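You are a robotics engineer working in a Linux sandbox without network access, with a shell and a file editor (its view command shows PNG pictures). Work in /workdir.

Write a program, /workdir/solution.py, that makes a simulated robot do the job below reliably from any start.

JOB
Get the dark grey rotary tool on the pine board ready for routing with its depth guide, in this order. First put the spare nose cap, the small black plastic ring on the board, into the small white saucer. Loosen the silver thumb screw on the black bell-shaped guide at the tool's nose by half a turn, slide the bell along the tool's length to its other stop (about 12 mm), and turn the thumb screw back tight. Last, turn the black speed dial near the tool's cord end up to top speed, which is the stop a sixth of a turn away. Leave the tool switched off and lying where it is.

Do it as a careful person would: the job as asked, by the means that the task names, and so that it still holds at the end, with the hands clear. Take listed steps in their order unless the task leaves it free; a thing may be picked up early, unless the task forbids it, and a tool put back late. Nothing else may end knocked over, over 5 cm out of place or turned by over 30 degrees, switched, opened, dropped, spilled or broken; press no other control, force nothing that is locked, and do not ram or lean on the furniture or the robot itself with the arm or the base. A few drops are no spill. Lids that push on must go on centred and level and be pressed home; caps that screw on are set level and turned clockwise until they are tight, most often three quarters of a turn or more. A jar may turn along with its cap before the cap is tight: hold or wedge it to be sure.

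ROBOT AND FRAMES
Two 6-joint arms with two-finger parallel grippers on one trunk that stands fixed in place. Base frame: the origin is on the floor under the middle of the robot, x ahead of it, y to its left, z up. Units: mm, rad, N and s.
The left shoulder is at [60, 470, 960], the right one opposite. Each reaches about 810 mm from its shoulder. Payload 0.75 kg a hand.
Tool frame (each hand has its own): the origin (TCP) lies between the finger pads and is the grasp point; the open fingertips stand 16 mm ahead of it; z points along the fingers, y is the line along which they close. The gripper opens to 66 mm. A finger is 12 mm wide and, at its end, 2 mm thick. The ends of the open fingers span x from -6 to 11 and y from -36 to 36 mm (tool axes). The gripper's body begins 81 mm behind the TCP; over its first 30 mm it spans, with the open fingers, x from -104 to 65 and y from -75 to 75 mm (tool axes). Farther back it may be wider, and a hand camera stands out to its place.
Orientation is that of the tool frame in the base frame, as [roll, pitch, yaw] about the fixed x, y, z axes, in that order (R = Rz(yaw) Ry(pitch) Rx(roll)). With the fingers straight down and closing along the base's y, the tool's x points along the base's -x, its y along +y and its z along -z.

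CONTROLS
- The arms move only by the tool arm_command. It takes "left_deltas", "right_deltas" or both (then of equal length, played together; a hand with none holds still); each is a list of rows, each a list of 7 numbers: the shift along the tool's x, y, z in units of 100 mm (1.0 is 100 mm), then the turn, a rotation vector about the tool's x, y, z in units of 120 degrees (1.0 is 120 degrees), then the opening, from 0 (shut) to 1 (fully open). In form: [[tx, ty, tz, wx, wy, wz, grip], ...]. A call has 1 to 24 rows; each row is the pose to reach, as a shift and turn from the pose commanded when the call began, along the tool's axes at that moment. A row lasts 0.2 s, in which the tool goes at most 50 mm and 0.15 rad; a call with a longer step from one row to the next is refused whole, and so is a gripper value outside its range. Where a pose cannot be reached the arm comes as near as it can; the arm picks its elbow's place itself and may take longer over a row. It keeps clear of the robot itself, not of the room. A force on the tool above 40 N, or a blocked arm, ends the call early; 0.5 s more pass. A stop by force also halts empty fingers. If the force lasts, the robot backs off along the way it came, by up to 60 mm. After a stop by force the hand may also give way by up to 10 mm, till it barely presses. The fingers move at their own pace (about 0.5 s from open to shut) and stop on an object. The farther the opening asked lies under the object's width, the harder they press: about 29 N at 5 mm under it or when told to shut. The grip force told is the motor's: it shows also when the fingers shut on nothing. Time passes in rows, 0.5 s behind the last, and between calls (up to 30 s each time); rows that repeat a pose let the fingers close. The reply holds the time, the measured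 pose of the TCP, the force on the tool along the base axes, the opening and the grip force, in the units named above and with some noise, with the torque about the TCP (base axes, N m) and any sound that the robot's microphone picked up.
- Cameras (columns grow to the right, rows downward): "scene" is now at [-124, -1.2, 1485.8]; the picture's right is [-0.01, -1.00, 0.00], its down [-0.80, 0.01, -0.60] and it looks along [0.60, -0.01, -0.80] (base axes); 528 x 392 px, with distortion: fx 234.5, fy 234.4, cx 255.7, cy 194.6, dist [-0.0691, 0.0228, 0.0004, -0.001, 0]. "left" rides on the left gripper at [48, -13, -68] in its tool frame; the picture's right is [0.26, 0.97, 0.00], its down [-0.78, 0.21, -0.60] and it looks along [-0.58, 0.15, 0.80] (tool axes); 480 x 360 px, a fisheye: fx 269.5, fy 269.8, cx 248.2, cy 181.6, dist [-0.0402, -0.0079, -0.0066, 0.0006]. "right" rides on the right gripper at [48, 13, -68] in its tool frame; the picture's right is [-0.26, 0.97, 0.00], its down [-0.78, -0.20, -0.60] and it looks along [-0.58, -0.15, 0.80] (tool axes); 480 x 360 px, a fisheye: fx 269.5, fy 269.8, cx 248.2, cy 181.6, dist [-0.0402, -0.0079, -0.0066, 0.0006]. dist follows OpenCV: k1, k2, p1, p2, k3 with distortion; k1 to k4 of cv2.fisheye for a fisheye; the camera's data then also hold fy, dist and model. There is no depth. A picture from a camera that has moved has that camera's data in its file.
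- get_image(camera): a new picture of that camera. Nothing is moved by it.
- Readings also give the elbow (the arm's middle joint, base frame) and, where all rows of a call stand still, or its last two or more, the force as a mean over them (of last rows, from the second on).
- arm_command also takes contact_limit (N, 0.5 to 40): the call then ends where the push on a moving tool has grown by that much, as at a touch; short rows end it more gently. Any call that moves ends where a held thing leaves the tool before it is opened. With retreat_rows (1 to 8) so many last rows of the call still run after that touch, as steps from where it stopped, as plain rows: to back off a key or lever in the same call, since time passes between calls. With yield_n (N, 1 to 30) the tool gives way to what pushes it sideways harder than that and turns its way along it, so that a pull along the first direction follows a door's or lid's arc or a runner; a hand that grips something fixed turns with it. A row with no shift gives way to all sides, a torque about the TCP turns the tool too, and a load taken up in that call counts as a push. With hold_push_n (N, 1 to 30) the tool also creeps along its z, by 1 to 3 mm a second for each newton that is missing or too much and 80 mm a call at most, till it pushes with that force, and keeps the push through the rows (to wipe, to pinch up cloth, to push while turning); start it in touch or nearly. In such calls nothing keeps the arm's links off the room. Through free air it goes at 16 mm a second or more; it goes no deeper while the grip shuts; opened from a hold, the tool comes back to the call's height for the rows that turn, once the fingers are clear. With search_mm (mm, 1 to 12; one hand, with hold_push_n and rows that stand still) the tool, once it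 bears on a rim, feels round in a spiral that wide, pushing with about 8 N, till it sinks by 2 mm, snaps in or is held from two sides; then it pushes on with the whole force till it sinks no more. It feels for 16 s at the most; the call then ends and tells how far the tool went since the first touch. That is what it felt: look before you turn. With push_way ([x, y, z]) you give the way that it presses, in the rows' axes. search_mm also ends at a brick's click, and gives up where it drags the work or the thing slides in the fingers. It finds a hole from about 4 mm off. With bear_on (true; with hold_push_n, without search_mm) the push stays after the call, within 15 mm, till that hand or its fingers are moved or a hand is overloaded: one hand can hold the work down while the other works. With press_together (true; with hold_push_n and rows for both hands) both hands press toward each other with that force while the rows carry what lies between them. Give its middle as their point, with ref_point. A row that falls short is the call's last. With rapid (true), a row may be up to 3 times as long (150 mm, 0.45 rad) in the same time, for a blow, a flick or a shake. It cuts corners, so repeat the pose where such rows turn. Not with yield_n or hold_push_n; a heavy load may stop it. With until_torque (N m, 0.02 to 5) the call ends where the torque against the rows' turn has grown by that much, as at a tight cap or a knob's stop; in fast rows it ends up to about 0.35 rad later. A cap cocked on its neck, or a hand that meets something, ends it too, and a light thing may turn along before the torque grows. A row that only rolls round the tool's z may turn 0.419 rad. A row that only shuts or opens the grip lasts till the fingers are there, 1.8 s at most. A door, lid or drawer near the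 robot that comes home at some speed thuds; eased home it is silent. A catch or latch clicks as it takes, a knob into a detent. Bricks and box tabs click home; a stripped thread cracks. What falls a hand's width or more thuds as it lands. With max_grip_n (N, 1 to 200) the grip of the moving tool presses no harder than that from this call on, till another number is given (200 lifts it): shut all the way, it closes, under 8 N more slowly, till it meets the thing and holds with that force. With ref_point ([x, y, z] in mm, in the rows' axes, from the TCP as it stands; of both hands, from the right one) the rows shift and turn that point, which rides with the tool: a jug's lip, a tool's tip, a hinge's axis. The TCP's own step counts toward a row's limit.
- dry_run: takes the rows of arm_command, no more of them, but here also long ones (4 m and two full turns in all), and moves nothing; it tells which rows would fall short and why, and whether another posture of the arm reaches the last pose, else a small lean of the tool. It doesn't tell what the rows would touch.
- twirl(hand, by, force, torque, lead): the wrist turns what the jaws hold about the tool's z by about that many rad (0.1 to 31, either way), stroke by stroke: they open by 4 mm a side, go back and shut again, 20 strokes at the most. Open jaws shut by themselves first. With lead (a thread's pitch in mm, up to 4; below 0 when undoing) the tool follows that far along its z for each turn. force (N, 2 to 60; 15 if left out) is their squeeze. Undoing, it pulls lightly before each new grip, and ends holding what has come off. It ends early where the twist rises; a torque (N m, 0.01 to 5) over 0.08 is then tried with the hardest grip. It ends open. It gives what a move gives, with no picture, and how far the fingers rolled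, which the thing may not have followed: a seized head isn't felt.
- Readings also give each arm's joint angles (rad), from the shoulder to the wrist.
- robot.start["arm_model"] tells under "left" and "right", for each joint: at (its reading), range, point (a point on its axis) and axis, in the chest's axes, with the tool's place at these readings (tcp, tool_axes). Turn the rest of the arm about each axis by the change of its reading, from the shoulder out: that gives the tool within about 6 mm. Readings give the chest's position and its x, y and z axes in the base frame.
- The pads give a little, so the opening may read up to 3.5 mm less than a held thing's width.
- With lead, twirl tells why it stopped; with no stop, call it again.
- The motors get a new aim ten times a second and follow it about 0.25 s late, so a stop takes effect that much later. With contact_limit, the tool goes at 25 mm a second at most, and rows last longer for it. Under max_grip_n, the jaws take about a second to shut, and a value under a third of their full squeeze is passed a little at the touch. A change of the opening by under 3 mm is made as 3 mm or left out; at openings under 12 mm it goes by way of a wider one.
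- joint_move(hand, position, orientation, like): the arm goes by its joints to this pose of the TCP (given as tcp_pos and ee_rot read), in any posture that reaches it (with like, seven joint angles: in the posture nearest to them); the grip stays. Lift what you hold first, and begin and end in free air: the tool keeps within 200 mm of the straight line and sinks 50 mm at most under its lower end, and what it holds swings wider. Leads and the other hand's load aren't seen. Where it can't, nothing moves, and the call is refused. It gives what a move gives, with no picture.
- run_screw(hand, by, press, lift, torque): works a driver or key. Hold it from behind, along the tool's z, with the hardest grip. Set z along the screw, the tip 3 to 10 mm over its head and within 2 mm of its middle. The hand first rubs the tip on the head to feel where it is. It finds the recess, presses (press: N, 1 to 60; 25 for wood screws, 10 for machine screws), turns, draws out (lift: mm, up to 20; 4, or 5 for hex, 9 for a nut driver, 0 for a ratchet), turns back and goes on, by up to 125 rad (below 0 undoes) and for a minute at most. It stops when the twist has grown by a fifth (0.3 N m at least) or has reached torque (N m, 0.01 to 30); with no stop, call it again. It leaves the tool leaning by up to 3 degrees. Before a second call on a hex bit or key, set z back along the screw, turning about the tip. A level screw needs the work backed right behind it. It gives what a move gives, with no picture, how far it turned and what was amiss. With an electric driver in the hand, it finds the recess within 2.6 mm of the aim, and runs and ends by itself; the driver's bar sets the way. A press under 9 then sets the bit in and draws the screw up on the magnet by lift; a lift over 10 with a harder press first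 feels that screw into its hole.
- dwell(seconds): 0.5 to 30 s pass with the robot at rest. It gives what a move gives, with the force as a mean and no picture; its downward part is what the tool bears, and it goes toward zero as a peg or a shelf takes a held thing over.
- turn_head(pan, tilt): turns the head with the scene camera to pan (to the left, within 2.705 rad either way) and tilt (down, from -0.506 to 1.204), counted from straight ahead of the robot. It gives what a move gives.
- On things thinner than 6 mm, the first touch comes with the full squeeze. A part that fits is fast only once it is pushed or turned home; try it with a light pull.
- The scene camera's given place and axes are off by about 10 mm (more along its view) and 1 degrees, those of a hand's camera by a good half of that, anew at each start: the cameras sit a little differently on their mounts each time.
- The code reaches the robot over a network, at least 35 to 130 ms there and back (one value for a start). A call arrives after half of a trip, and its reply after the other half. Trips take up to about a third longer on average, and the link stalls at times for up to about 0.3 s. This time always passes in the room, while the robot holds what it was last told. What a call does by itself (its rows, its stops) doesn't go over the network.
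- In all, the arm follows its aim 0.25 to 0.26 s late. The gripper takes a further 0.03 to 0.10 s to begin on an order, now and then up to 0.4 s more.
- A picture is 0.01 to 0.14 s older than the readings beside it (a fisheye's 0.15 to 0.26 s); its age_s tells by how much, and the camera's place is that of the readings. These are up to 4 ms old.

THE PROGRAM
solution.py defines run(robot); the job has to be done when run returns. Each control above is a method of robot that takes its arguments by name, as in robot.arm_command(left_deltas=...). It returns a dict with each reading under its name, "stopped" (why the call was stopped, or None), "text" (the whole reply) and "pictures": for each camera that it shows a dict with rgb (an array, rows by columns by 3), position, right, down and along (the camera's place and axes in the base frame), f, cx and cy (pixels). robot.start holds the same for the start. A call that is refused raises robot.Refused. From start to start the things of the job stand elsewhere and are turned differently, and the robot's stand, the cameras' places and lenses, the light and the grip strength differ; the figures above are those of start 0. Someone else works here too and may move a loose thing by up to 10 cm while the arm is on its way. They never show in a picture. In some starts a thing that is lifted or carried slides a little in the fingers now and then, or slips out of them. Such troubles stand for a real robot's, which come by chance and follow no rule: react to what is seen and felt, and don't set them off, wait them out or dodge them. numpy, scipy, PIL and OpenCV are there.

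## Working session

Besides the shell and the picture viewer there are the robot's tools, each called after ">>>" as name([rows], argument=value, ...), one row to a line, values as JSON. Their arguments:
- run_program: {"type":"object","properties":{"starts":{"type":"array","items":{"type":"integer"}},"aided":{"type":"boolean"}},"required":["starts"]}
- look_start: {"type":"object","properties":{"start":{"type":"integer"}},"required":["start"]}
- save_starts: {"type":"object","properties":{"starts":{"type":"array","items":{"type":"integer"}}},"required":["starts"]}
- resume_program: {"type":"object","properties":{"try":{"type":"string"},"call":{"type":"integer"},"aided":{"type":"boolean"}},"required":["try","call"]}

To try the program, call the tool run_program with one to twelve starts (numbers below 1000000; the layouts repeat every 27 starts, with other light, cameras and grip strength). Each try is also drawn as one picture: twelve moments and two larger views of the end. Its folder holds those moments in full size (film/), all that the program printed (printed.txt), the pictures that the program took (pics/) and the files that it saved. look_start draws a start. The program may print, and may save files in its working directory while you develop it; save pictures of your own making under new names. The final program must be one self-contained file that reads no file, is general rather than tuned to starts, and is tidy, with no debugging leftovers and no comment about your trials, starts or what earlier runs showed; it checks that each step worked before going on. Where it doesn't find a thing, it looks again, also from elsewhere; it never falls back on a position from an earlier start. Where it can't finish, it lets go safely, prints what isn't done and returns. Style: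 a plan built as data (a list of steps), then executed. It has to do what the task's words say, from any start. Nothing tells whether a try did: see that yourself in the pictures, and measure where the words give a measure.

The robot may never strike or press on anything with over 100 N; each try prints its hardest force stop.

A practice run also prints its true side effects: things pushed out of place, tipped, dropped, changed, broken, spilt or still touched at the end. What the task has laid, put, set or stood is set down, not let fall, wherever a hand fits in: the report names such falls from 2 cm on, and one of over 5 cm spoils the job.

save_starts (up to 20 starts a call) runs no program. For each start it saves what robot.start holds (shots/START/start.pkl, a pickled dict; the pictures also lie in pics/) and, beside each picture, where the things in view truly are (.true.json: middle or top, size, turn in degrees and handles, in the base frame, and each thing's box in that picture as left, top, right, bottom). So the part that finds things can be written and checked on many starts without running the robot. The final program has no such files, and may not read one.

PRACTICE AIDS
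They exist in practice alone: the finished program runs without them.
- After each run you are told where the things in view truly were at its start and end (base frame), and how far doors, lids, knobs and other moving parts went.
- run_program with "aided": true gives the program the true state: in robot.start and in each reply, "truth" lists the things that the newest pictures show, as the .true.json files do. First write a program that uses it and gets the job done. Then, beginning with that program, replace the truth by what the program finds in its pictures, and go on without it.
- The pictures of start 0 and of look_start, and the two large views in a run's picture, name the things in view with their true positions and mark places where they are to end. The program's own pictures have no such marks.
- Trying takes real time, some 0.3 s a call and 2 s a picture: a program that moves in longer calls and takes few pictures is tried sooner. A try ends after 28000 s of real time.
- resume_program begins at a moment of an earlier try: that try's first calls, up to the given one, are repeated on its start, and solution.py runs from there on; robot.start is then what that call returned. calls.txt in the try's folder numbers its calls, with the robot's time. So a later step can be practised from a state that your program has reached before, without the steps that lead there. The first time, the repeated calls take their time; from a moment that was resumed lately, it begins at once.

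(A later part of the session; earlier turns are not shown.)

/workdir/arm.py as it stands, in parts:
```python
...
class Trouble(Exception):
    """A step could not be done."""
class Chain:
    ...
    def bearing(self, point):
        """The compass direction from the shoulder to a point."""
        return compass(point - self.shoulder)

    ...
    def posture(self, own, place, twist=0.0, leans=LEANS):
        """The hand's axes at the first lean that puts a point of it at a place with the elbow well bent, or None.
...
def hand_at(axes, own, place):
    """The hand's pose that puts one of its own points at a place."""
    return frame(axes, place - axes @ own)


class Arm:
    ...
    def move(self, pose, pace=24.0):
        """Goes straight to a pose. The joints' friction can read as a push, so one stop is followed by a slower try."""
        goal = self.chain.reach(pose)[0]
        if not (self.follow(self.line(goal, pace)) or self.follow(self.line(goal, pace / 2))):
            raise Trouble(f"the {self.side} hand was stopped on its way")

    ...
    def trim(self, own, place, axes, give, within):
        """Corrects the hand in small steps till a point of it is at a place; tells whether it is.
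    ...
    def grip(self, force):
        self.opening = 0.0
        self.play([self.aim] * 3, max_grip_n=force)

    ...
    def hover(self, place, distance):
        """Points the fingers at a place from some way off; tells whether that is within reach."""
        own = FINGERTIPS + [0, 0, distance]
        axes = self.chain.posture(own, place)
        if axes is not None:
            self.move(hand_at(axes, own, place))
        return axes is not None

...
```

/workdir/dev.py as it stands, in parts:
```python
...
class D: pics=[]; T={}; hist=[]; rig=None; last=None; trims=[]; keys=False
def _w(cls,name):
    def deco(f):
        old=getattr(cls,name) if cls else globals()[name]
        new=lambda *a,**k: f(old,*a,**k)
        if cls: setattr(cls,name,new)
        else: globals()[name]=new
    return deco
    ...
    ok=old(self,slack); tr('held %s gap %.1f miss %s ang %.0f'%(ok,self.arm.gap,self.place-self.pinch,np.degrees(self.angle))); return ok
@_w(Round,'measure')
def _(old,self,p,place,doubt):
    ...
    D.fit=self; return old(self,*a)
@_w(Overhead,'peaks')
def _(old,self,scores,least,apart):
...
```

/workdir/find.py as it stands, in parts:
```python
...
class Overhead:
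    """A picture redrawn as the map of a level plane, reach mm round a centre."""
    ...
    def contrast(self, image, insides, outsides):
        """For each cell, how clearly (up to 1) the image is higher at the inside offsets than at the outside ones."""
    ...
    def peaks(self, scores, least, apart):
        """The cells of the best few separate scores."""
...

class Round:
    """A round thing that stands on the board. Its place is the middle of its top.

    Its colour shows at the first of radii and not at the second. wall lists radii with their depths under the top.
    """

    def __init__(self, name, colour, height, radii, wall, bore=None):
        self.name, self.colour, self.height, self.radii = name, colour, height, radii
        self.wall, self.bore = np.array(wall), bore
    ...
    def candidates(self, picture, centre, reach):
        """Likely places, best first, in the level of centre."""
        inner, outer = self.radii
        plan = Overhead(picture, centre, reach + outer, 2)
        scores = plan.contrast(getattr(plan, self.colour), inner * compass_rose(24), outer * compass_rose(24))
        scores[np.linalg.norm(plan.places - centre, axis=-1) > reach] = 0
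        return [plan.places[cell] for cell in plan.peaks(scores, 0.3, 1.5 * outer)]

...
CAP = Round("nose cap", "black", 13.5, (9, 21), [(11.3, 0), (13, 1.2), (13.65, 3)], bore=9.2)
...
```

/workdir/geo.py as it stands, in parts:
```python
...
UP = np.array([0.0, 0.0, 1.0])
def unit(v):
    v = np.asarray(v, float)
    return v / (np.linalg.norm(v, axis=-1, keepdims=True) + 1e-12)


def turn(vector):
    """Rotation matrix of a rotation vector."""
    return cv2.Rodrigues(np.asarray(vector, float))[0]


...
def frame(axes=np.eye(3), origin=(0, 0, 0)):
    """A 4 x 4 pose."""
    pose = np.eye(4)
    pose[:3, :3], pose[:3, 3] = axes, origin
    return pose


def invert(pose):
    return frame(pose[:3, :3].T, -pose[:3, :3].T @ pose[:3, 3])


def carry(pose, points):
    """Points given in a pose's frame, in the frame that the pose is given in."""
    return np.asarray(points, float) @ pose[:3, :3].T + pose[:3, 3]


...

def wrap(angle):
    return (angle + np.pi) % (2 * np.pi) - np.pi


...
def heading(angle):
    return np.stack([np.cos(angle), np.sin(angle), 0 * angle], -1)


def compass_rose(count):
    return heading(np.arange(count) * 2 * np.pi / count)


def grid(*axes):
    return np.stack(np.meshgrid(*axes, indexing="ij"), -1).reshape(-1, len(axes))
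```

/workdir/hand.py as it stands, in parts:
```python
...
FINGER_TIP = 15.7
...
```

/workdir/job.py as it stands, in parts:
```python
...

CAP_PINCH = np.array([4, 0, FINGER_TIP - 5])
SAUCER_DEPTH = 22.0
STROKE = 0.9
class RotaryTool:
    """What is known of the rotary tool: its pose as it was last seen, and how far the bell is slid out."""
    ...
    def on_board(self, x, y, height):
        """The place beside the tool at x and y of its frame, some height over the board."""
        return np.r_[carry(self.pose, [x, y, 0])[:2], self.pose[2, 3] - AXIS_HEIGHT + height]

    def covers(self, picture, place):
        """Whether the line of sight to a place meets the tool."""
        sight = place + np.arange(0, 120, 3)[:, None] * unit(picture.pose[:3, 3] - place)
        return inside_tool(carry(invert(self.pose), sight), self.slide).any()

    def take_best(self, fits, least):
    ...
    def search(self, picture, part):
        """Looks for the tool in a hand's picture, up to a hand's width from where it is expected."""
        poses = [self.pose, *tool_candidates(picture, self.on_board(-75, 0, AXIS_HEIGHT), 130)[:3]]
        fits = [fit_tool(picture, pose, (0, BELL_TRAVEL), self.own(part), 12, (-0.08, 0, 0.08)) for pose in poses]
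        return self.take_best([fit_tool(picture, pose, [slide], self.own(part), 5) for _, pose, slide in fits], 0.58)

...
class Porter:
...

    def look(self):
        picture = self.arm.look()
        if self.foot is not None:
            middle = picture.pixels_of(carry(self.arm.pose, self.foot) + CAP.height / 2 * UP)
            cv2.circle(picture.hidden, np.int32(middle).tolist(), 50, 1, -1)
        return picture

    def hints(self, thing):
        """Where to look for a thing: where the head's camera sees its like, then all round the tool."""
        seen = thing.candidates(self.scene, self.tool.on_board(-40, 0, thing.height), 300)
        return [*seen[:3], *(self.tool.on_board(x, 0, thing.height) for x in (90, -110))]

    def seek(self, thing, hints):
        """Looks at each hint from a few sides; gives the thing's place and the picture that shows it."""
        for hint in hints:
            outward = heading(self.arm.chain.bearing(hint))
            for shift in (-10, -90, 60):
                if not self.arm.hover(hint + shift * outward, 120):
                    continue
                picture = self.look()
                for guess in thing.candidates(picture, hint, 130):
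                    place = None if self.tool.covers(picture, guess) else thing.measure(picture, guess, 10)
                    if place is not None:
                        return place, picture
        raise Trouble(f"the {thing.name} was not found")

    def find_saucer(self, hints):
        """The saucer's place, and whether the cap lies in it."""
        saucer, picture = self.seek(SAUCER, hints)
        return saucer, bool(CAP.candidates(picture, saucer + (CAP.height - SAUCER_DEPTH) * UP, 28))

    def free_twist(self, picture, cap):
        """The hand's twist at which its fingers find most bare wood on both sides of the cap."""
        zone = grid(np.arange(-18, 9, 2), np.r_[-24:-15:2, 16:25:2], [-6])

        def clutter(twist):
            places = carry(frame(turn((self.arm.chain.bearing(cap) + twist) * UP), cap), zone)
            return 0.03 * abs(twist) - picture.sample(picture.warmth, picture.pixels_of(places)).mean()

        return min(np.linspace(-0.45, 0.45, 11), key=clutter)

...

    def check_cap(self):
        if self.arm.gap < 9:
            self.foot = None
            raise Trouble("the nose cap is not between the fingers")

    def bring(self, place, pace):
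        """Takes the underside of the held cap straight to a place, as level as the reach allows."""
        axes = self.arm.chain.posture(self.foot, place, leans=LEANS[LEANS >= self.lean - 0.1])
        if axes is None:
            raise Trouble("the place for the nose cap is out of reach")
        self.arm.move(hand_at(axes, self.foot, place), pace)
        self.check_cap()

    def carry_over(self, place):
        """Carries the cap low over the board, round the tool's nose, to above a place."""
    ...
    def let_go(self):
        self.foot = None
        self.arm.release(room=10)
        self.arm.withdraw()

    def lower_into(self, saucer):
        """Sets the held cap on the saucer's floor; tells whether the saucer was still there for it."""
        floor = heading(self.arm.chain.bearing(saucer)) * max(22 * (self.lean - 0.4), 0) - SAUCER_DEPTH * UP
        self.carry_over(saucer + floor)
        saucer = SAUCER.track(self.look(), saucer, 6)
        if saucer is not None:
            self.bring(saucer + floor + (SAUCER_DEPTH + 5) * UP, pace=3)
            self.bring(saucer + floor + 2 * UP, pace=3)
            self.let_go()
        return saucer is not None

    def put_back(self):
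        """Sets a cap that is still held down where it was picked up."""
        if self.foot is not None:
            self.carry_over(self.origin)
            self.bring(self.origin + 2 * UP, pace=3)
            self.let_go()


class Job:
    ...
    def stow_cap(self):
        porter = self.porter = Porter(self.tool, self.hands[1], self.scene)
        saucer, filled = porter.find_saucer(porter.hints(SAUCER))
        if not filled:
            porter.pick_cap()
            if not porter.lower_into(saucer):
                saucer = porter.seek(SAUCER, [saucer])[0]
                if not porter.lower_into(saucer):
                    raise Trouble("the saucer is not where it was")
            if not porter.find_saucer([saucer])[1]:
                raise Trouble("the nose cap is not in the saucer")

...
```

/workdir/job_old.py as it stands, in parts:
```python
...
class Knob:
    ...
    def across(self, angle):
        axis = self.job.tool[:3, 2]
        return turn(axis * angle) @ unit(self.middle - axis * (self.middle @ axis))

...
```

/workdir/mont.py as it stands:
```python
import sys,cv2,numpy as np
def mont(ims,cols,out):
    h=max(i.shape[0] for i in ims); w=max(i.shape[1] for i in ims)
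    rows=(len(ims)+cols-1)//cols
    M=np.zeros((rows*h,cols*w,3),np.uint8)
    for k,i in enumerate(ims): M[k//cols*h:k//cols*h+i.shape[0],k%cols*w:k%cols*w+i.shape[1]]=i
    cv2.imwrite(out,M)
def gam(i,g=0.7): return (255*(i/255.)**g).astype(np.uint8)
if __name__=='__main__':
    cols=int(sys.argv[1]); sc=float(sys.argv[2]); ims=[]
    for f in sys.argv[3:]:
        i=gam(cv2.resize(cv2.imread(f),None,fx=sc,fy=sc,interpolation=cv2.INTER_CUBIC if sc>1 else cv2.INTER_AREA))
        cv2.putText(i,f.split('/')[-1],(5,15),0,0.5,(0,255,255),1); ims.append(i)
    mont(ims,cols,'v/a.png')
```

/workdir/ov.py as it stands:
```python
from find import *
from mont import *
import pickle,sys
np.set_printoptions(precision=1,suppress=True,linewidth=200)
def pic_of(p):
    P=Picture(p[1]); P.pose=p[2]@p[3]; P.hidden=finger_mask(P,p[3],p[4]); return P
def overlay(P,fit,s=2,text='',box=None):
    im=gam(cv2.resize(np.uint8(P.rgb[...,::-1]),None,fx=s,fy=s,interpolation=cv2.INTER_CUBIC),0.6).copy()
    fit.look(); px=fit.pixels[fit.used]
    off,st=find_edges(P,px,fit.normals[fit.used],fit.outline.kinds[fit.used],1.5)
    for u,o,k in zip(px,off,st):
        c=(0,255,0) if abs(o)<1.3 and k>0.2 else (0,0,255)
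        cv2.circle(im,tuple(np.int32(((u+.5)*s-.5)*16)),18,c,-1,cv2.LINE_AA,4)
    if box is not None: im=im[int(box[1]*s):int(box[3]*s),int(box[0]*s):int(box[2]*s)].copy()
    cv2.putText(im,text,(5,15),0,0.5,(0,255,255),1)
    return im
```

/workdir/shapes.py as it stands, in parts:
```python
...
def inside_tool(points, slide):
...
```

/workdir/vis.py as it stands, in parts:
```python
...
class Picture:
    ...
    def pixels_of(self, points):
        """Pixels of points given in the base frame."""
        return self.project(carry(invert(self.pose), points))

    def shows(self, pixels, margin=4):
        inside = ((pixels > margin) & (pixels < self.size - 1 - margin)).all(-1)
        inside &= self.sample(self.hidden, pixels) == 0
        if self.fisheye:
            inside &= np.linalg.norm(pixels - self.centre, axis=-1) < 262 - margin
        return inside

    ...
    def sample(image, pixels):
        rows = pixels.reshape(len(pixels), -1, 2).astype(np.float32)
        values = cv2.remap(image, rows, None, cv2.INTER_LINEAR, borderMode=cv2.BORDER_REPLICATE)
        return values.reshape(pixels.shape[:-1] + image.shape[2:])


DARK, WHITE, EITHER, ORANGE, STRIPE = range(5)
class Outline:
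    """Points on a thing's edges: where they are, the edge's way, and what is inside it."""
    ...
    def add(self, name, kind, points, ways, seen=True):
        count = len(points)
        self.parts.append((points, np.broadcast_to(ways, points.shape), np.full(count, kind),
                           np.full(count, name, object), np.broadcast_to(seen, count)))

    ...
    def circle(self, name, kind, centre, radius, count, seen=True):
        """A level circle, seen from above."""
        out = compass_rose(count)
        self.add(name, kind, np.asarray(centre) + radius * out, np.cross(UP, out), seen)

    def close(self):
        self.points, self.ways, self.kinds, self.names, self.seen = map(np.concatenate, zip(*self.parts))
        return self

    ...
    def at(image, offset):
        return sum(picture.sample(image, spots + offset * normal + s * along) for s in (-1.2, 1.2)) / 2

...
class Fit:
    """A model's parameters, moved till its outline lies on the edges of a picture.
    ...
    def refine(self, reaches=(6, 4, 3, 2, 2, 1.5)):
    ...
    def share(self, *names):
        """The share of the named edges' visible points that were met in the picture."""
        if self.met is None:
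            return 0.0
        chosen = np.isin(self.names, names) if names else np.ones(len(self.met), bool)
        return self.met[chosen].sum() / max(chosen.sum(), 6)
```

View /workdir/runs/022_start17/film.png

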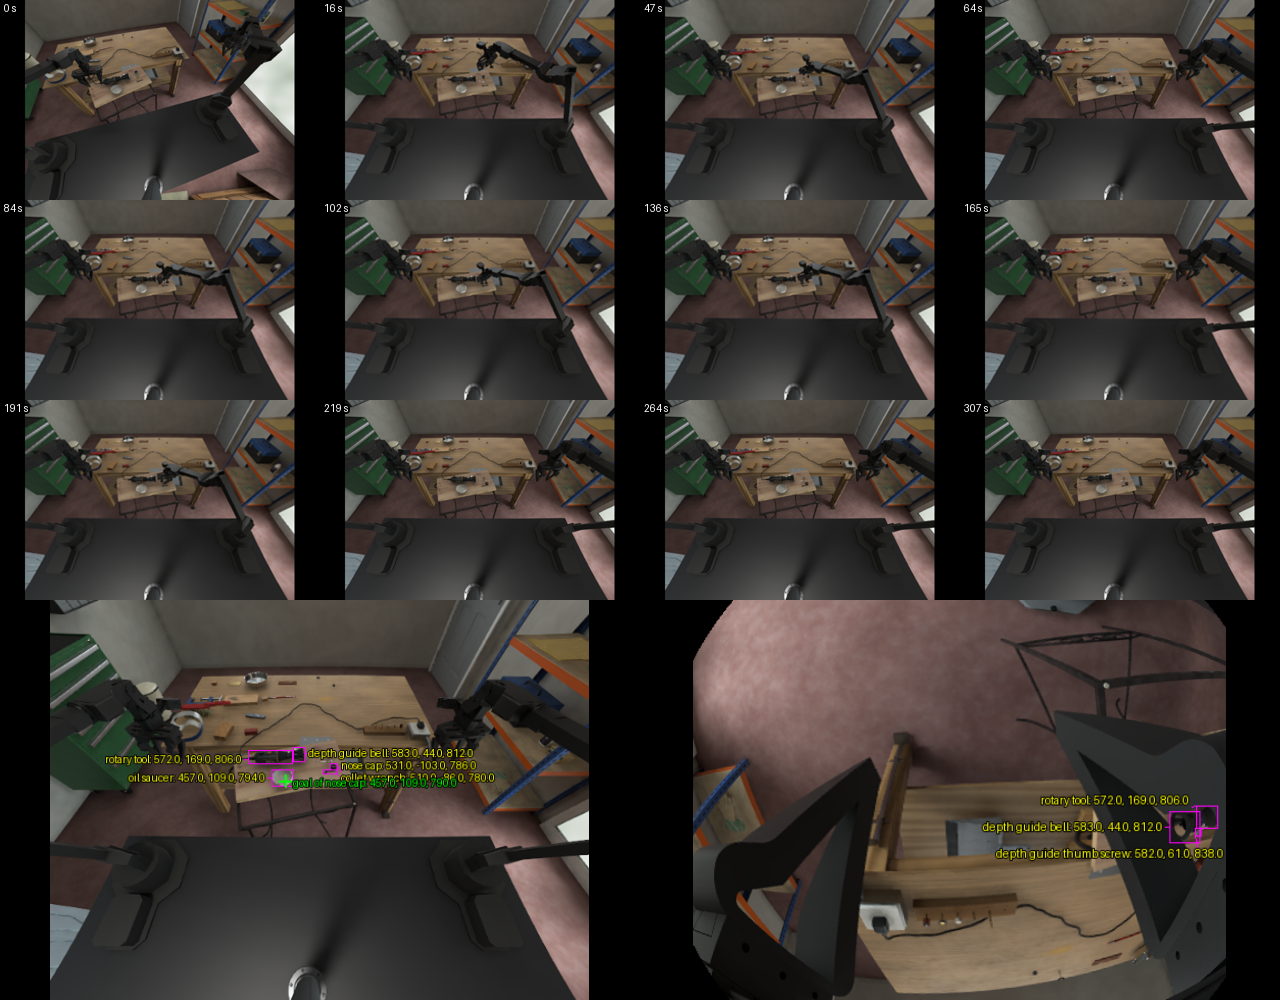

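```bash
cd /workdir; cat om.py; cat tl.py; python3 tl.py runs/022_start17 'nose cap' | head -40; cat o1.py
```

```text
from ov import *
import find
pics,_,_=pickle.load(open(f'runs/{sys.argv[1]}/log.pkl','rb'))
F=[]
old=Fit.refine
def ref(self,*a): F.append(self); return old(self,*a)
Fit.refine=ref
ims=[]
for a in sys.argv[2:]:
    th={'c':CAP,'s':SAUCER}[a[0]]; i=int(a[1:]); p=pics[i]; P=pic_of(p)
    t=p[5]['nose cap' if th is CAP else 'oil saucer']['centre']
    g=np.r_[t[:2],779+th.height+4]; c=th.candidates(P,g,40); 
    r=th.measure(P,c[0] if c else g,6); f=F[-1]
    ims.append(overlay(P,f,1.1,'%s %.2f %s'%(a,f.share(),r)))
mont(ims,3,'v/a.png')
import pickle,sys,numpy as np
pics,lags,hist=pickle.load(open(f'runs/{sys.argv[1]}/log.pkl','rb'))
last=None
for i,p in enumerate(pics):
    t=p[5].get(sys.argv[2]); c=t and (t['centre'],t.get('yaw'))
    if c!=last: print(i,p[0],c)
    last=c
from ov import *
pics,lags,hist=pickle.load(open(f'runs/{sys.argv[1]}/log.pkl','rb'))
ims=[]
for i in map(int,sys.argv[2:]):
    im=gam(np.uint8(pics[i][1]['rgb'])[...,::-1].copy(),0.7); cv2.putText(im,str(i),(5,15),0,0.5,(0,255,255),1); ims.append(im)
mont(ims,3,'v/a.png')Traceback (most recent call last):
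  File "/workdir/tl.py", line 2, in <module>
    pics,lags,hist=pickle.load(open(f'runs/{sys.argv[1]}/log.pkl','rb'))
                               ~~~~^^^^^^^^^^^^^^^^^^^^^^^^^^^^^^^^^^^^
FileNotFoundError: [Errno 2] No such file or directory: 'runs/runs/022_start17/log.pkl'
```

```bash
cd /workdir; python3 tl.py 022_start17 'nose cap' | head -40; python3 om.py 022_start17 c8 c9 c13 c14 c15 c16; cp v/a.png v/b.png; python3 o1.py 022_start17 33 34 35 36 37 27
```

```text
0 scene ([615.0, -76.0, 786.0], 90.0)
10 scene ([536.0, -42.0, 786.0], 115.0)
17 scene ([537.0, -62.0, 786.0], 96.0)
24 scene ([536.0, -84.0, 786.0], 77.0)
31 scene ([531.0, -103.0, 786.0], 60.0)
```

View /workdir/v/b.png

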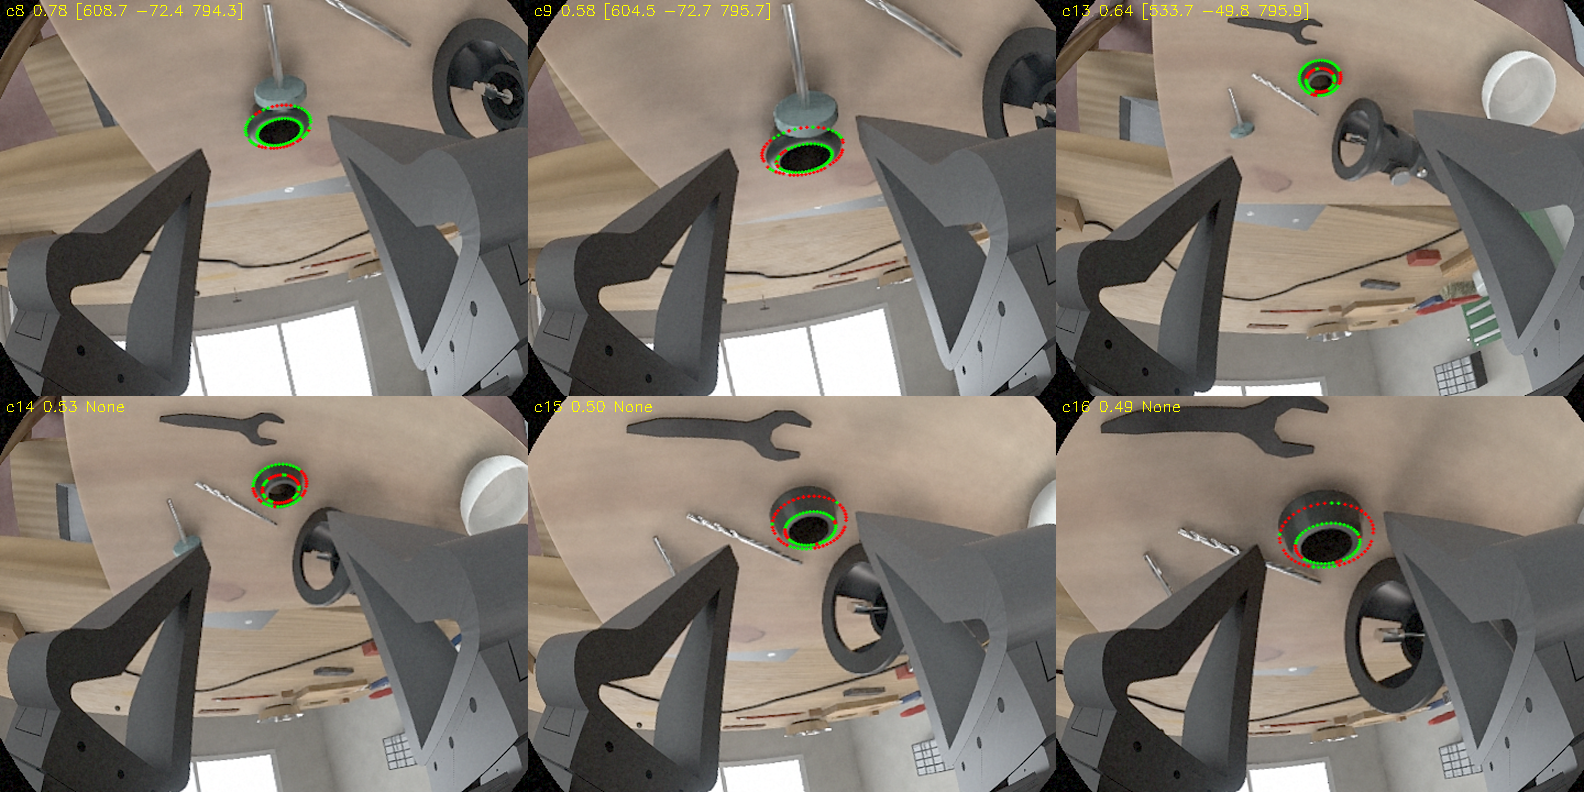

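View /workdir/v/a.png

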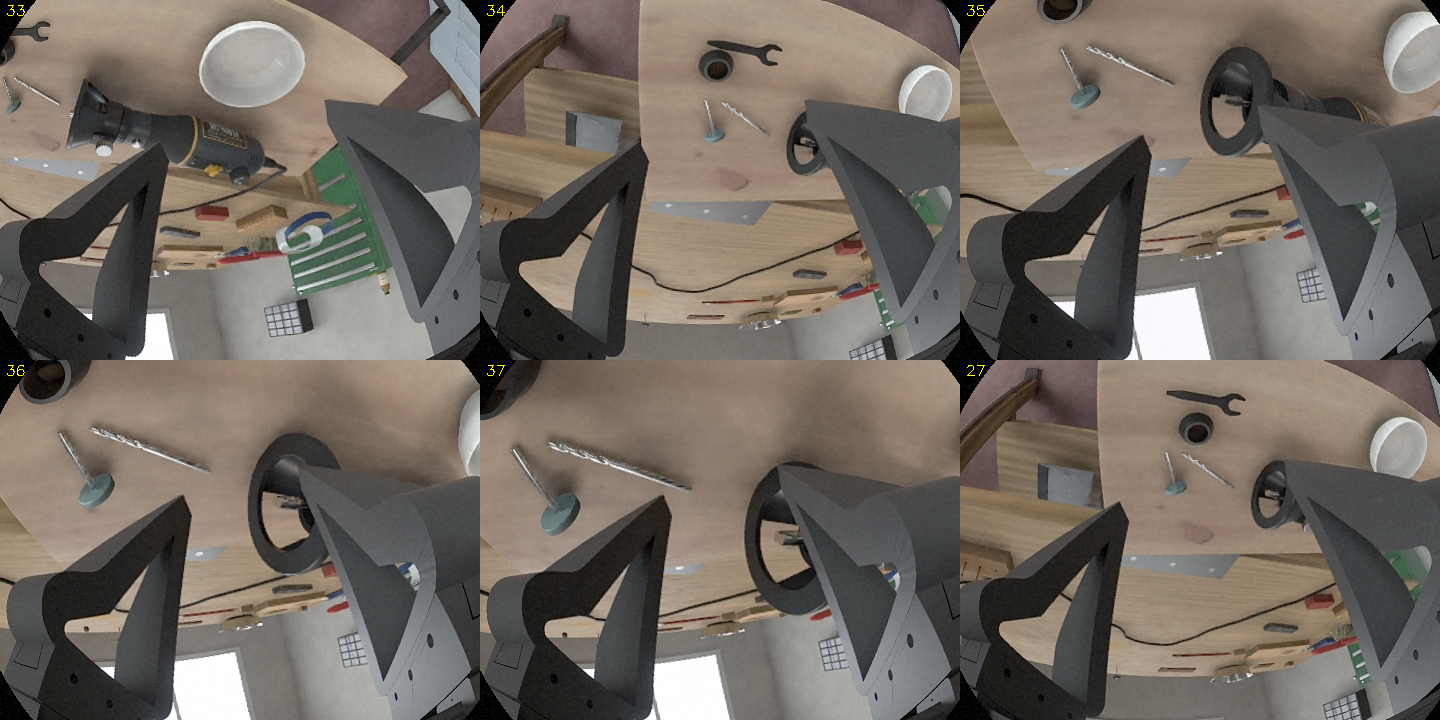

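```bash
cd /workdir; cat ov.py; python3 - <<'E'
from ov import *
pics,_,_=pickle.load(open('runs/022_start17/log.pkl','rb'))
print(pics[16][5]['nose cap'], pics[3][5]['nose cap'],pics[16][5]['disc grinding stone'])
ims=[]
for i in (9,15,16,22,23,30,27,34):
    P=pic_of(pics[i]); t=pics[i][5]['nose cap']['centre']
    c=CAP.candidates(P,np.r_[t[:2],790],40)[0]
    x,y=P.pixels_of(c).astype(int); r=55
    im=np.uint8(pics[i][1]['rgb'])[...,::-1]
    im=cv2.copyMakeBorder(im,r,r,r,r,0)[y:y+2*r,x:x+2*r]
    ims.append(cv2.resize(gam(im.copy(),0.55),None,fx=3.2,fy=3.2,interpolation=cv2.INTER_CUBIC))
mont(ims,4,'v/a.png')
E
```

```text
from find import *
from mont import *
import pickle,sys
np.set_printoptions(precision=1,suppress=True,linewidth=200)
def pic_of(p):
    P=Picture(p[1]); P.pose=p[2]@p[3]; P.hidden=finger_mask(P,p[3],p[4]); return P
def overlay(P,fit,s=2,text='',box=None):
    im=gam(cv2.resize(np.uint8(P.rgb[...,::-1]),None,fx=s,fy=s,interpolation=cv2.INTER_CUBIC),0.6).copy()
    fit.look(); px=fit.pixels[fit.used]
    off,st=find_edges(P,px,fit.normals[fit.used],fit.outline.kinds[fit.used],1.5)
    for u,o,k in zip(px,off,st):
        c=(0,255,0) if abs(o)<1.3 and k>0.2 else (0,0,255)
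        cv2.circle(im,tuple(np.int32(((u+.5)*s-.5)*16)),18,c,-1,cv2.LINE_AA,4)
    if box is not None: im=im[int(box[1]*s):int(box[3]*s),int(box[0]*s):int(box[2]*s)].copy()
    cv2.putText(im,text,(5,15),0,0.5,(0,255,255),1)
    return im
{'name': 'nose cap', 'centre': [536.0, -42.0, 786.0], 'size': [27.0, 29.0, 14.0], 'yaw': 115.0, 'tilt': 0, 'foot_top_z': [779.0, 792.0]} {'name': 'nose cap', 'centre': [615.0, -76.0, 786.0], 'size': [27.0, 29.0, 14.0], 'yaw': 90.0, 'tilt': 180, 'foot_top_z': [779.0, 792.0]} {'name': 'disc grinding stone', 'centre': [581.0, -90.0, 785.0], 'size': [20.0, 19.0, 38.0], 'yaw': -56.0, 'tilt': 76, 'foot_top_z': [771.0, 799.0]}
```

View /workdir/v/a.png

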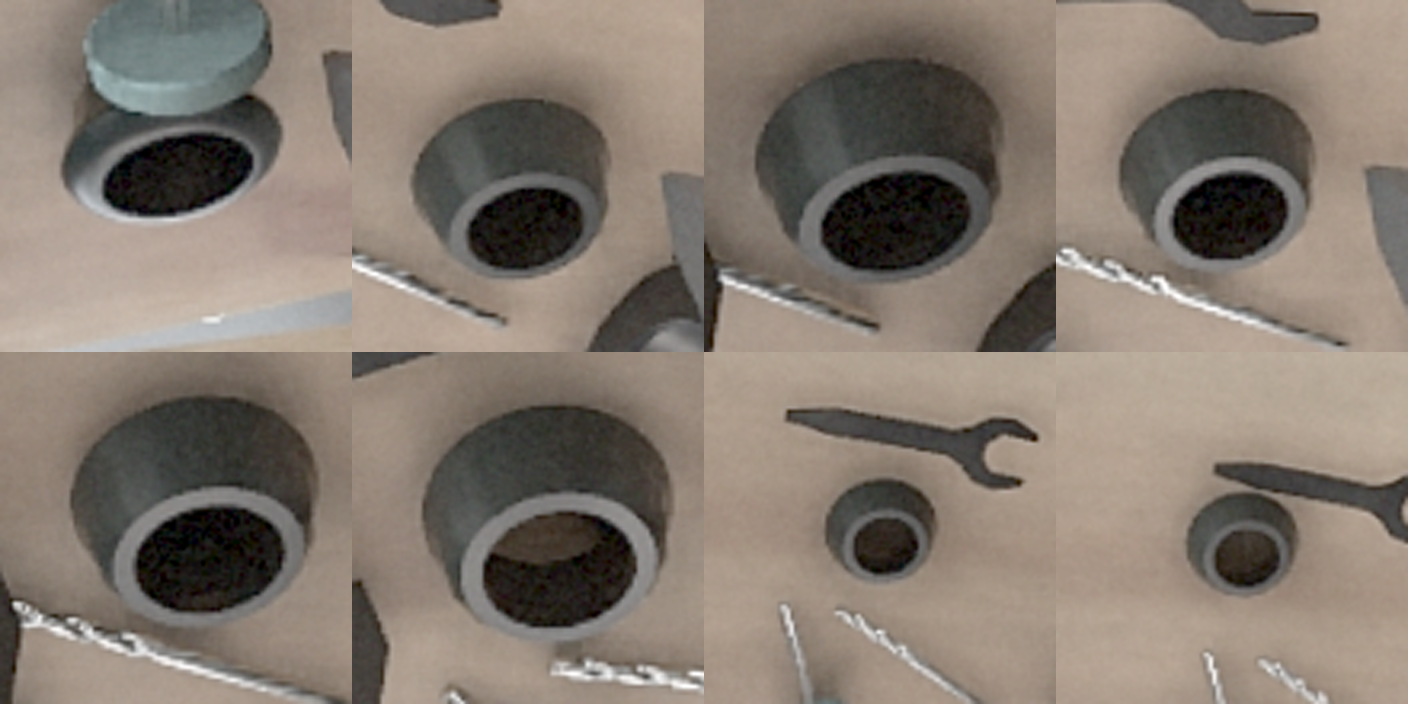

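```bash
cd /workdir; cp find.py find_old.py; python3 - <<'E'
s=open('find.py').read()
i=s.index('class Round:')
s=s[:i]+'''# How a round thing is seen to rest: its place, its axes, the height of its place over the board,
# and the share of its edges that were met.
Sighting = namedtuple("Sighting", "place axes height share")


class Round:
    """A round thing on the board.

    Its colour shows at the first of radii and not at the second. wall lists radii with their heights along its axis,
    counted from its place, and so do rings for the edges on its ends. stances lists the axes and heights it can rest at.
    """

    def __init__(self, name, colour, radii, wall, rings, stances):
        self.name, self.colour, self.radii, self.rings, self.stances = name, colour, radii, rings, stances
        self.height = stances[0][1]
        self.skin = np.concatenate([radius * compass_rose(96) + height * UP for radius, height in wall])

    def outline(self, eye):
        """The thing's edges as seen from a point of its own frame."""
        outline, sight = Outline(), unit(-eye)
        out = compass_rose(48) @ across(sight)
        widest = ((self.skin @ out.T) / ((self.skin - eye) @ sight)[:, None]).argmax(0)
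        outline.add(self.name, DARK if self.colour == "black" else WHITE, self.skin[widest], np.cross(out, sight))
        for radius, height in self.rings:
            outline.circle(self.name, EITHER, height * UP, radius, 32, np.sign(height) * sight[2] < -0.3)
        return outline.close()

    def candidates(self, picture, centre, reach):
        """Likely places, best first, in the level of centre."""
        inner, outer = self.radii
        plan = Overhead(picture, centre, reach + outer, 2)
        scores = plan.contrast(getattr(plan, self.colour), inner * compass_rose(24), outer * compass_rose(24))
        scores[np.linalg.norm(plan.places - centre, axis=-1) > reach] = 0
        return [plan.places[cell] for cell in plan.peaks(scores, 0.3, 1.5 * outer)]

    def measure(self, picture, place, axes, height, doubt):
        """Fits the thing in one stance near a guessed place, whose distance is known to within doubt."""
        pose, eye = frame(axes, place), picture.pose[:3, 3]
        shifts, outline = across(unit(place - eye)), self.outline(carry(invert(pose), eye))

        def model(x):
            return invert(picture.pose) @ frame(turn(x[3:]) @ axes, place + x[:3] @ shifts), outline

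        span = np.linspace(-0.3, 0.3, 25) * self.radii[1]
        steps = grid(span, span, np.linspace(-2 * doubt, 2 * doubt, 9))
        fit = Fit(picture, model, np.zeros(6), [8, 8, doubt, 0.04, 0.04, 0.15 * np.hypot(*axes[:2, 2]) + 0.01])
        fit.search(steps).search(steps / 3).refine()
        pose = picture.pose @ model(fit.x)[0]
        return Sighting(pose[:3, 3], pose[:3, :3], height, fit.share() * (fit.used.sum() > 24))

    def recognise(self, picture, guesses):
        """The best sighting of the thing in any stance at some guessed places, or None."""
        sightings = [self.measure(picture, guess + (height - self.height) * UP, axes, height, 10)
                     for guess in guesses for axes, height in self.stances]
        return max((seen for seen in sightings if seen.share > 0.6), key=lambda seen: seen.share, default=None)

    def track(self, picture, known, doubt):
        """A new sighting near a known one; that one, with no share, where only the colour shows; else None."""
        patches = self.candidates(picture, known.place, 25)[:1]
        for guess in (known.place, *patches):
            seen = self.measure(picture, guess, known.axes, known.height, doubt)
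            if seen.share > 0.55:
                return seen
        return known._replace(share=0.0) if patches else None


CAP = Round("nose cap", "black", (9, 21), [(11.3, 6.75), (13, 5.55), (13.65, 3.75), (10.5, -6.75)],
            [(9.2, 6.75), (8.0, -6.75), (10.5, -6.75)],
            [(np.eye(3), 6.75), (turn([np.pi, 0, 0]), 6.75),
             *((turn(k * np.pi / 6 * UP) @ turn([1.28, 0, 0]), 12.0) for k in range(12))])
SAUCER = Round("saucer", "white", (33, 52), [(42.0, -0.5), (40.5, -7), (36, -15)], [], [(np.eye(3), 30.0)])
'''
open('find.py','w').write(s)
s=open('geo.py').read()
s=s.replace('''def wrap(angle):''','''def across(way):
    """Three axes as rows, of which the last is the given way."""
    side = unit(np.cross(np.eye(3)[abs(way).argmin()], way))
    return np.array([side, np.cross(way, side), way])


def wrap(angle):''')
open('geo.py','w').write(s)
E
grep -n "across" *.py | grep -E "^(geo|vis|hand|shapes|find|arm|job|dev)\.py" | cut -c1-150
cat > pf.py <<'E'
from ov import *
import find
pics,_,_=pickle.load(open('runs/022_start17/log.pkl','rb'))
# fit profile parameters on flipped views
res=[]
for i in (14,15,16,21,22,23,28,29,30):
    P=pic_of(pics[i]); t=pics[i][5]['nose cap']['centre']
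    c=CAP.candidates(P,np.r_[t[:2],786],40)[0]
    s=CAP.measure(P,c,*CAP.stances[1],10)
    eye=P.pose[:3,3]; shifts=across(unit(s.place-eye))
    def model(x):
        R=Round('c','black',(9,21),[(11.3,6.75),(13,5.55),(13.65,3.75+x[8]),(10.5+x[6],-6.75)],[(9.2,6.75),(8+x[7],-6.75),(10.5+x[6],-6.75)],CAP.stances)
        pose=frame(turn(x[3:6])@s.axes,s.place+x[:3]@shifts)
        return invert(P.pose)@pose,R.outline(carry(invert(frame(s.axes,s.place)),eye))
    f=Fit(P,model,np.zeros(9),[3,3,6,.03,.03,.01,1,1,1.5]).refine()
    print(i,s.place,'%.2f'%s.share,t,f.x[:3],f.x[3:6]*57,f.x[6:]*10,'%.2f'%f.share())
E
python3 pf.py
```

```text
arm.py:205:        within gives the miss allowed along the fingers' way of closing, across it and in height.
dev.py:38:    across=axes[:,1]; n=len(D.hist); m0=place-carry(self.pose,own); ok=old(self,own,place,axes,give,within); k=0 if self.side=='left' else 1
dev.py:39:    ms=np.array([m0]+[place-carry(h[2][k][0],own) for h in D.hist[n:]])@np.array([across,np.cross(UP,across),UP]).T
find.py:77:        out = compass_rose(48) @ across(sight)
find.py:95:        shifts, outline = across(unit(place - eye)), self.outline(carry(invert(pose), eye))
geo.py:47:def across(way):
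hand.py:34:    across = np.arange(-12, 12.1, 1.0)
hand.py:35:    fit.search(grid(across, across, np.arange(-18, 18.1, 2.0))).refine()
shapes.py:112:    across = np.linspace(-2 * doubt, 2 * doubt, int(3 * doubt) | 1)
shapes.py:113:    steps = grid(across, across, [-doubt, 0, doubt])
14 [536.4 -41.2 780.7] 0.87 [536.0, -42.0, 786.0] [ 0.  0. -0.] [-0.7 -0.3  0. ] [-4.   0.   6.4] 0.85
15 [534.8 -38.6 781.5] 0.91 [536.0, -42.0, 786.0] [-0.1 -0.  -1.1] [-0.7 -0.6  0. ] [-3.4 -0.1  6. ] 0.94
16 [534.3 -37.9 781.7] 0.86 [536.0, -42.0, 786.0] [-0.  -0.1 -1.4] [-0.8 -0.8  0. ] [-3.9 -0.4  2.7] 0.88
21 [538.5 -62.1 783.8] 0.79 [537.0, -62.0, 786.0] [ 0.1 -0.   1.1] [-0.5 -0.   0. ] [-23.    0.9   4. ] 0.94
22 [536.9 -59.9 782.9] 0.79 [537.0, -62.0, 786.0] [ 0. -0. -0.] [-0.5 -0.6  0. ] [-3.7  0.2  6.5] 0.85
23 [535.8 -58.9 783.3] 0.82 [537.0, -62.0, 786.0] [ 0.  -0.1 -0.5] [-0.7 -0.7  0. ] [-3.8 -0.   2.1] 0.85
28 [544.  -82.9 776.6] 0.71 [536.0, -84.0, 786.0] [-0.1  0.  -0.8] [0.1 0.4 0. ] [-5.   0.6 -1.3] 0.76
29 [536.7 -81.6 785.6] 0.87 [536.0, -84.0, 786.0] [0.  0.  0.2] [-0.6 -0.5  0. ] [-3.3  0.3  5.1] 0.88
30 [535.8 -80.6 785. ] 0.84 [536.0, -84.0, 786.0] [ 0.  -0.   0.2] [-0.7 -0.9  0. ] [-3.4  0.3  2.9] 0.88
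```

```bash
cd /workdir; python3 - <<'E'
import re
s=open('geo.py').read()
s=s.replace('def across(way):','def axes_round(way):'); open('geo.py','w').write(s)
s=open('find.py').read()
s=s.replace('across(','axes_round(')
s=s.replace('''[(11.3, 6.75), (13, 5.55), (13.65, 3.75), (10.5, -6.75)],
            [(9.2, 6.75), (8.0, -6.75), (10.5, -6.75)],''','''[(11.3, 6.75), (13, 5.55), (13.65, 4.1), (10.15, -6.75)],
            [(9.2, 6.75), (8.0, -6.75), (10.15, -6.75)],''')
open('find.py','w').write(s)

s=open('job.py').read()
s=s.replace('''        """Whether the line of sight to a place meets the tool."""
        sight = place + np.arange(0, 120, 3)[:, None] * unit(picture.pose[:3, 3] - place)
        return inside_tool(carry(invert(self.pose), sight), self.slide).any()
''','''        """Whether the line of sight to a place meets the tool or passes close by it."""
        sight = place + np.arange(0, 120, 3)[:, None, None] * unit(picture.pose[:3, 3] - place)
        return inside_tool(carry(invert(self.pose), sight + 16 * compass_rose(8)), self.slide).any()
''')
s=s.replace('''CAP_PINCH = np.array([4, 0, FINGER_TIP - 5])
''','''CAP_PINCH, PINCH_HEIGHT = np.array([4, 0, FINGER_TIP - 5]), 9.5
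''')
i=s.index('    def look(self):\n        picture = self.arm.look()\n        if self.foot'); j=s.index('    def check_cap')
s=s[:i]+'''    def look(self):
        picture = self.arm.look()
        if self.foot is not None:
            middle = picture.pixels_of(carry(self.arm.pose, self.foot) + CAP.height * UP)
            cv2.circle(picture.hidden, np.int32(middle).tolist(), 50, 1, -1)
        return picture

    def hints(self, thing):
        """Where to look for a thing: where the head's camera sees its like, then all round the tool."""
        seen = thing.candidates(self.scene, self.tool.on_board(-40, 0, thing.height), 300)
        return [*seen[:3], *(self.tool.on_board(x, 0, thing.height) for x in (90, -110))]

    def seek(self, thing, hints):
        """Looks at each hint from a few sides; gives a sighting of the thing and the picture that shows it."""
        for hint in hints:
            outward = heading(self.arm.chain.bearing(hint))
            for shift in (-10, -90, 60):
                if self.arm.hover(hint + shift * outward, 120):
                    picture = self.look()
                    guesses = thing.candidates(picture, hint, 130)
                    seen = thing.recognise(picture, [at for at in guesses if not self.tool.covers(picture, at)])
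                    if seen:
                        return seen, picture
        raise Trouble(f"the {thing.name} was not found")

    def find_saucer(self, hints):
        """A sighting of the saucer, and whether the cap lies in it."""
        saucer, picture = self.seek(SAUCER, hints)
        return saucer, bool(CAP.candidates(picture, saucer.place + (CAP.height + 3 - SAUCER_DEPTH) * UP, 28))

    def free_twist(self, picture, cap):
        """The hand's twist at which its fingers find most bare wood beside the cap, and meet a tipped cap squarely."""
        zone = grid(np.arange(-18, 9, 2), np.r_[-24:-15:2, 16:25:2], [0])

        def cost(twist):
            axes = turn((self.arm.chain.bearing(cap.place) + twist) * UP)
            wood = picture.sample(picture.warmth, picture.pixels_of(carry(frame(axes, cap.place), zone))).mean()
            return 0.03 * abs(twist) + 0.3 * abs(np.prod(cap.axes[:, 2] @ axes[:, :2])) - wood

        return min(np.linspace(-0.45, 0.45, 11), key=cost)

    def pick_cap(self):
        arm = self.arm
        cap, picture = self.seek(CAP, self.hints(CAP))
        rise = (PINCH_HEIGHT - cap.height) * UP
        axes = arm.chain.posture(CAP_PINCH, cap.place + rise, self.free_twist(picture, cap))
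        if axes is None:
            raise Trouble("the nose cap is out of reach")
        arm.opening = 45.0
        for distance in (70, 28, 7):
            arm.move(hand_at(axes, CAP_PINCH + [0, 0, distance], cap.place + rise), pace=3 + 0.2 * distance)
            cap = CAP.track(arm.look(), cap, 3 + 0.08 * distance)
            if cap is None or distance > 50 and not cap.share:
                raise Trouble("the nose cap is not where it was")
        arm.trim(CAP_PINCH, cap.place + rise, axes, 0.15, (1.5, 2.5, 2.0))
        arm.grip(10)
        self.origin, self.lean = cap.place - cap.height * UP, np.arccos(-axes[2, 2])
        self.foot = carry(invert(arm.pose), self.origin)
        self.check_cap()

'''+s[j:]
i=s.index('    def lower_into'); j=s.index('    def put_back')
s=s[:i]+'''    def lower_into(self, saucer):
        """Sets the held cap on the saucer's floor; tells whether the saucer was still there for it."""
        floor = heading(self.arm.chain.bearing(saucer.place)) * max(22 * (self.lean - 0.4), 0) - SAUCER_DEPTH * UP
        self.carry_over(saucer.place + floor)
        saucer = SAUCER.track(self.look(), saucer, 6)
        if saucer:
            self.bring(saucer.place + floor + (SAUCER_DEPTH + 5) * UP, pace=3)
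            self.bring(saucer.place + floor + 2 * UP, pace=3)
            self.let_go()
        return bool(saucer)

'''+s[j:]
s=s.replace("porter.seek(SAUCER, [saucer])[0]","porter.seek(SAUCER, [saucer.place])[0]").replace("porter.find_saucer([saucer])","porter.find_saucer([saucer.place])")
open('job.py','w').write(s)
s=open('dev.py').read()
i=s.index("@_w(Round,'measure')"); j=s.index("@_w(Overhead")
s=s[:i]+'''def _sg(r): return r and '%s tilt %.0f sh %.2f'%(r.place,np.degrees(np.arccos(r.axes[2,2])),r.share)
@_w(Round,'recognise')
def _(old,self,p,guesses):
    r=old(self,p,guesses); print('  meas rec',self.name,len(D.pics)-1,len(guesses),'->',_sg(r)); return r
@_w(Round,'track')
def _(old,self,p,known,doubt):
    r=old(self,p,known,doubt); print('  meas trk',self.name,len(D.pics)-1,'->',_sg(r)); return r
'''+s[j:]
open('dev.py','w').write(s)
E
cat > tr.py <<'E'
# offline check of recognition on all logged hand pictures where cap is on the board
from ov import *
import glob,time,job
runs=sys.argv[1:]
for r in runs:
    pics,_,_=pickle.load(open(f'runs/{r}/log.pkl','rb'))
    tool=None
    for i,p in enumerate(pics):
        if p[0]=='scene': continue
        if p[6] is not None: tool=job.RotaryTool(p[6][0])
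        if tool is None or 'nose cap' not in p[5] or p[4]<40: continue
        t=p[5]['nose cap']; 
        if t['centre'][2]>790: continue
        P=pic_of(p); c=np.array(t['centre'])
        d=np.linalg.norm(P.pose[:3,3]-c)
        if not P.shows(P.pixels_of(c[None]),15)[0] or d>260: continue
        t0=time.time()
        g=[a for a in CAP.candidates(P,c,130) if not tool.covers(P,a)]
        S=[[CAP.measure(P,a+(h-CAP.height)*UP,ax,h,10) for ax,h in CAP.stances] for a in g]
        print(r,i,'d%.0f'%d,'tilt',t['tilt'],' | '.join('%s %.2f %.2f %.2f'%('*' if np.linalg.norm((a-c)[:2])<18 else ' ',s[0].share,s[1].share,max(x.share for x in s[2:])) for a,s in zip(g,S)),'%.1fs'%(time.time()-t0))
E
python3 tr.py 022_start17 022_start7 022_start10 022_start24 021_start1 021_start3
```

```text
022_start17 6 d211 tilt 180 * 0.90 0.64 0.71 |   0.33 0.40 0.47 |   0.44 0.37 0.69 2.9s
022_start17 7 d164 tilt 180 * 0.75 0.55 0.71 1.2s
022_start17 8 d130 tilt 180 * 0.70 0.54 0.53 |   0.47 0.48 0.47 2.6s
022_start17 9 d110 tilt 180 * 0.49 0.51 0.44 |   0.35 0.25 0.41 2.8s
022_start17 12 d246 tilt 0 * 0.82 0.86 0.76 |   0.84 0.81 0.86 2.5s
022_start17 13 d207 tilt 0 * 0.76 0.90 0.85 |   0.35 0.52 0.92 2.5s
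022_start17 14 d167 tilt 0 * 0.61 0.86 0.72 |   0.00 0.46 0.58 1.8s
022_start17 15 d117 tilt 0 * 0.72 0.94 0.73 |   0.10 0.26 0.88 2.1s
022_start17 16 d92 tilt 0 * 0.69 0.88 0.83 |   0.22 0.27 0.84 2.0s
022_start17 20 d208 tilt 0 * 0.74 0.88 0.79 |   0.45 0.47 0.56 2.6s
022_start17 21 d162 tilt 0 * 0.59 0.74 0.72 |   0.58 0.50 0.68 |   0.36 0.33 0.50 4.3s
022_start17 22 d118 tilt 0 * 0.66 0.87 0.83 |   0.61 0.57 0.79 |   0.11 0.24 0.54 2.9s
022_start17 23 d94 tilt 0 * 0.61 0.85 0.73 |   0.72 0.62 0.77 |   0.33 0.34 0.36 3.0s
022_start17 27 d213 tilt 0 * 0.76 0.89 0.85 |   0.45 0.51 0.62 2.5s
022_start17 28 d163 tilt 0 * 0.59 0.74 0.71 |   0.46 0.49 0.73 2.7s
022_start17 29 d118 tilt 0 * 0.56 0.88 0.81 |   0.40 0.37 0.54 |   0.22 0.40 0.54 4.2s
022_start17 30 d93 tilt 0 * 0.75 0.88 0.72 |   0.46 0.37 0.55 |   0.31 0.36 0.77 4.4s
022_start17 34 d213 tilt 0 * 0.80 0.89 0.83 |   0.39 0.54 0.62 |   0.34 0.37 0.52 4.1s
022_start17 41 d209 tilt 0 * 0.74 0.87 0.79 |   0.41 0.49 0.65 |   0.35 0.35 0.52 3.5s
022_start7 6 d211 tilt 180 * 0.88 0.60 0.72 1.2s
022_start7 7 d157 tilt 180 * 0.75 0.54 0.56 1.2s
022_start7 8 d119 tilt 180 * 0.69 0.46 0.46 1.4s
022_start7 9 d102 tilt 180 * 0.54 0.54 0.42 |   0.15 0.26 0.44 2.5s
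022_start10 6 d227 tilt 180 * 0.75 0.70 0.81 |   0.25 0.32 0.92 |   0.41 0.46 0.60 2.4s
022_start10 7 d171 tilt 180 * 0.75 0.55 0.62 |   0.25 0.26 0.54 2.7s
022_start10 8 d139 tilt 180 * 0.68 0.53 0.56 |   0.33 0.40 0.75 2.7s
022_start10 9 d120 tilt 180   0.24 0.53 0.53 |   0.39 0.50 0.69 2.9s
022_start24 10 d211 tilt 180 * 0.74 0.67 0.72 |   0.31 0.35 0.58 1.9s
022_start24 11 d156 tilt 180 * 0.72 0.53 0.65 |   0.25 0.25 0.49 2.5s
022_start24 12 d115 tilt 180 * 0.75 0.59 0.54 1.5s
022_start24 13 d96 tilt 180 * 0.70 0.54 0.48 |   0.33 0.36 0.56 2.6s
021_start1 6 d217 tilt 180 * 0.85 0.62 0.78 1.0s
021_start1 7 d164 tilt 180 * 0.80 0.56 0.79 |   0.28 0.29 0.60 2.7s
021_start1 8 d128 tilt 180 * 0.74 0.51 0.60 |   0.33 0.43 0.60 2.4s
021_start1 9 d109 tilt 180   0.74 0.52 0.58 |   0.38 0.39 0.83 2.5s
021_start3 6 d211 tilt 180 * 0.82 0.71 0.90 |   0.25 0.24 0.74 1.6s
021_start3 7 d155 tilt 180 * 0.82 0.58 0.69 |   0.26 0.27 0.58 2.2s
021_start3 8 d115 tilt 180 * 0.81 0.63 0.64 |   0.38 0.51 0.33 2.3s
021_start3 9 d95 tilt 180 * 0.76 0.49 0.51 |   0.44 0.49 0.32 |   0.25 0.28 0.55 3.1s
```

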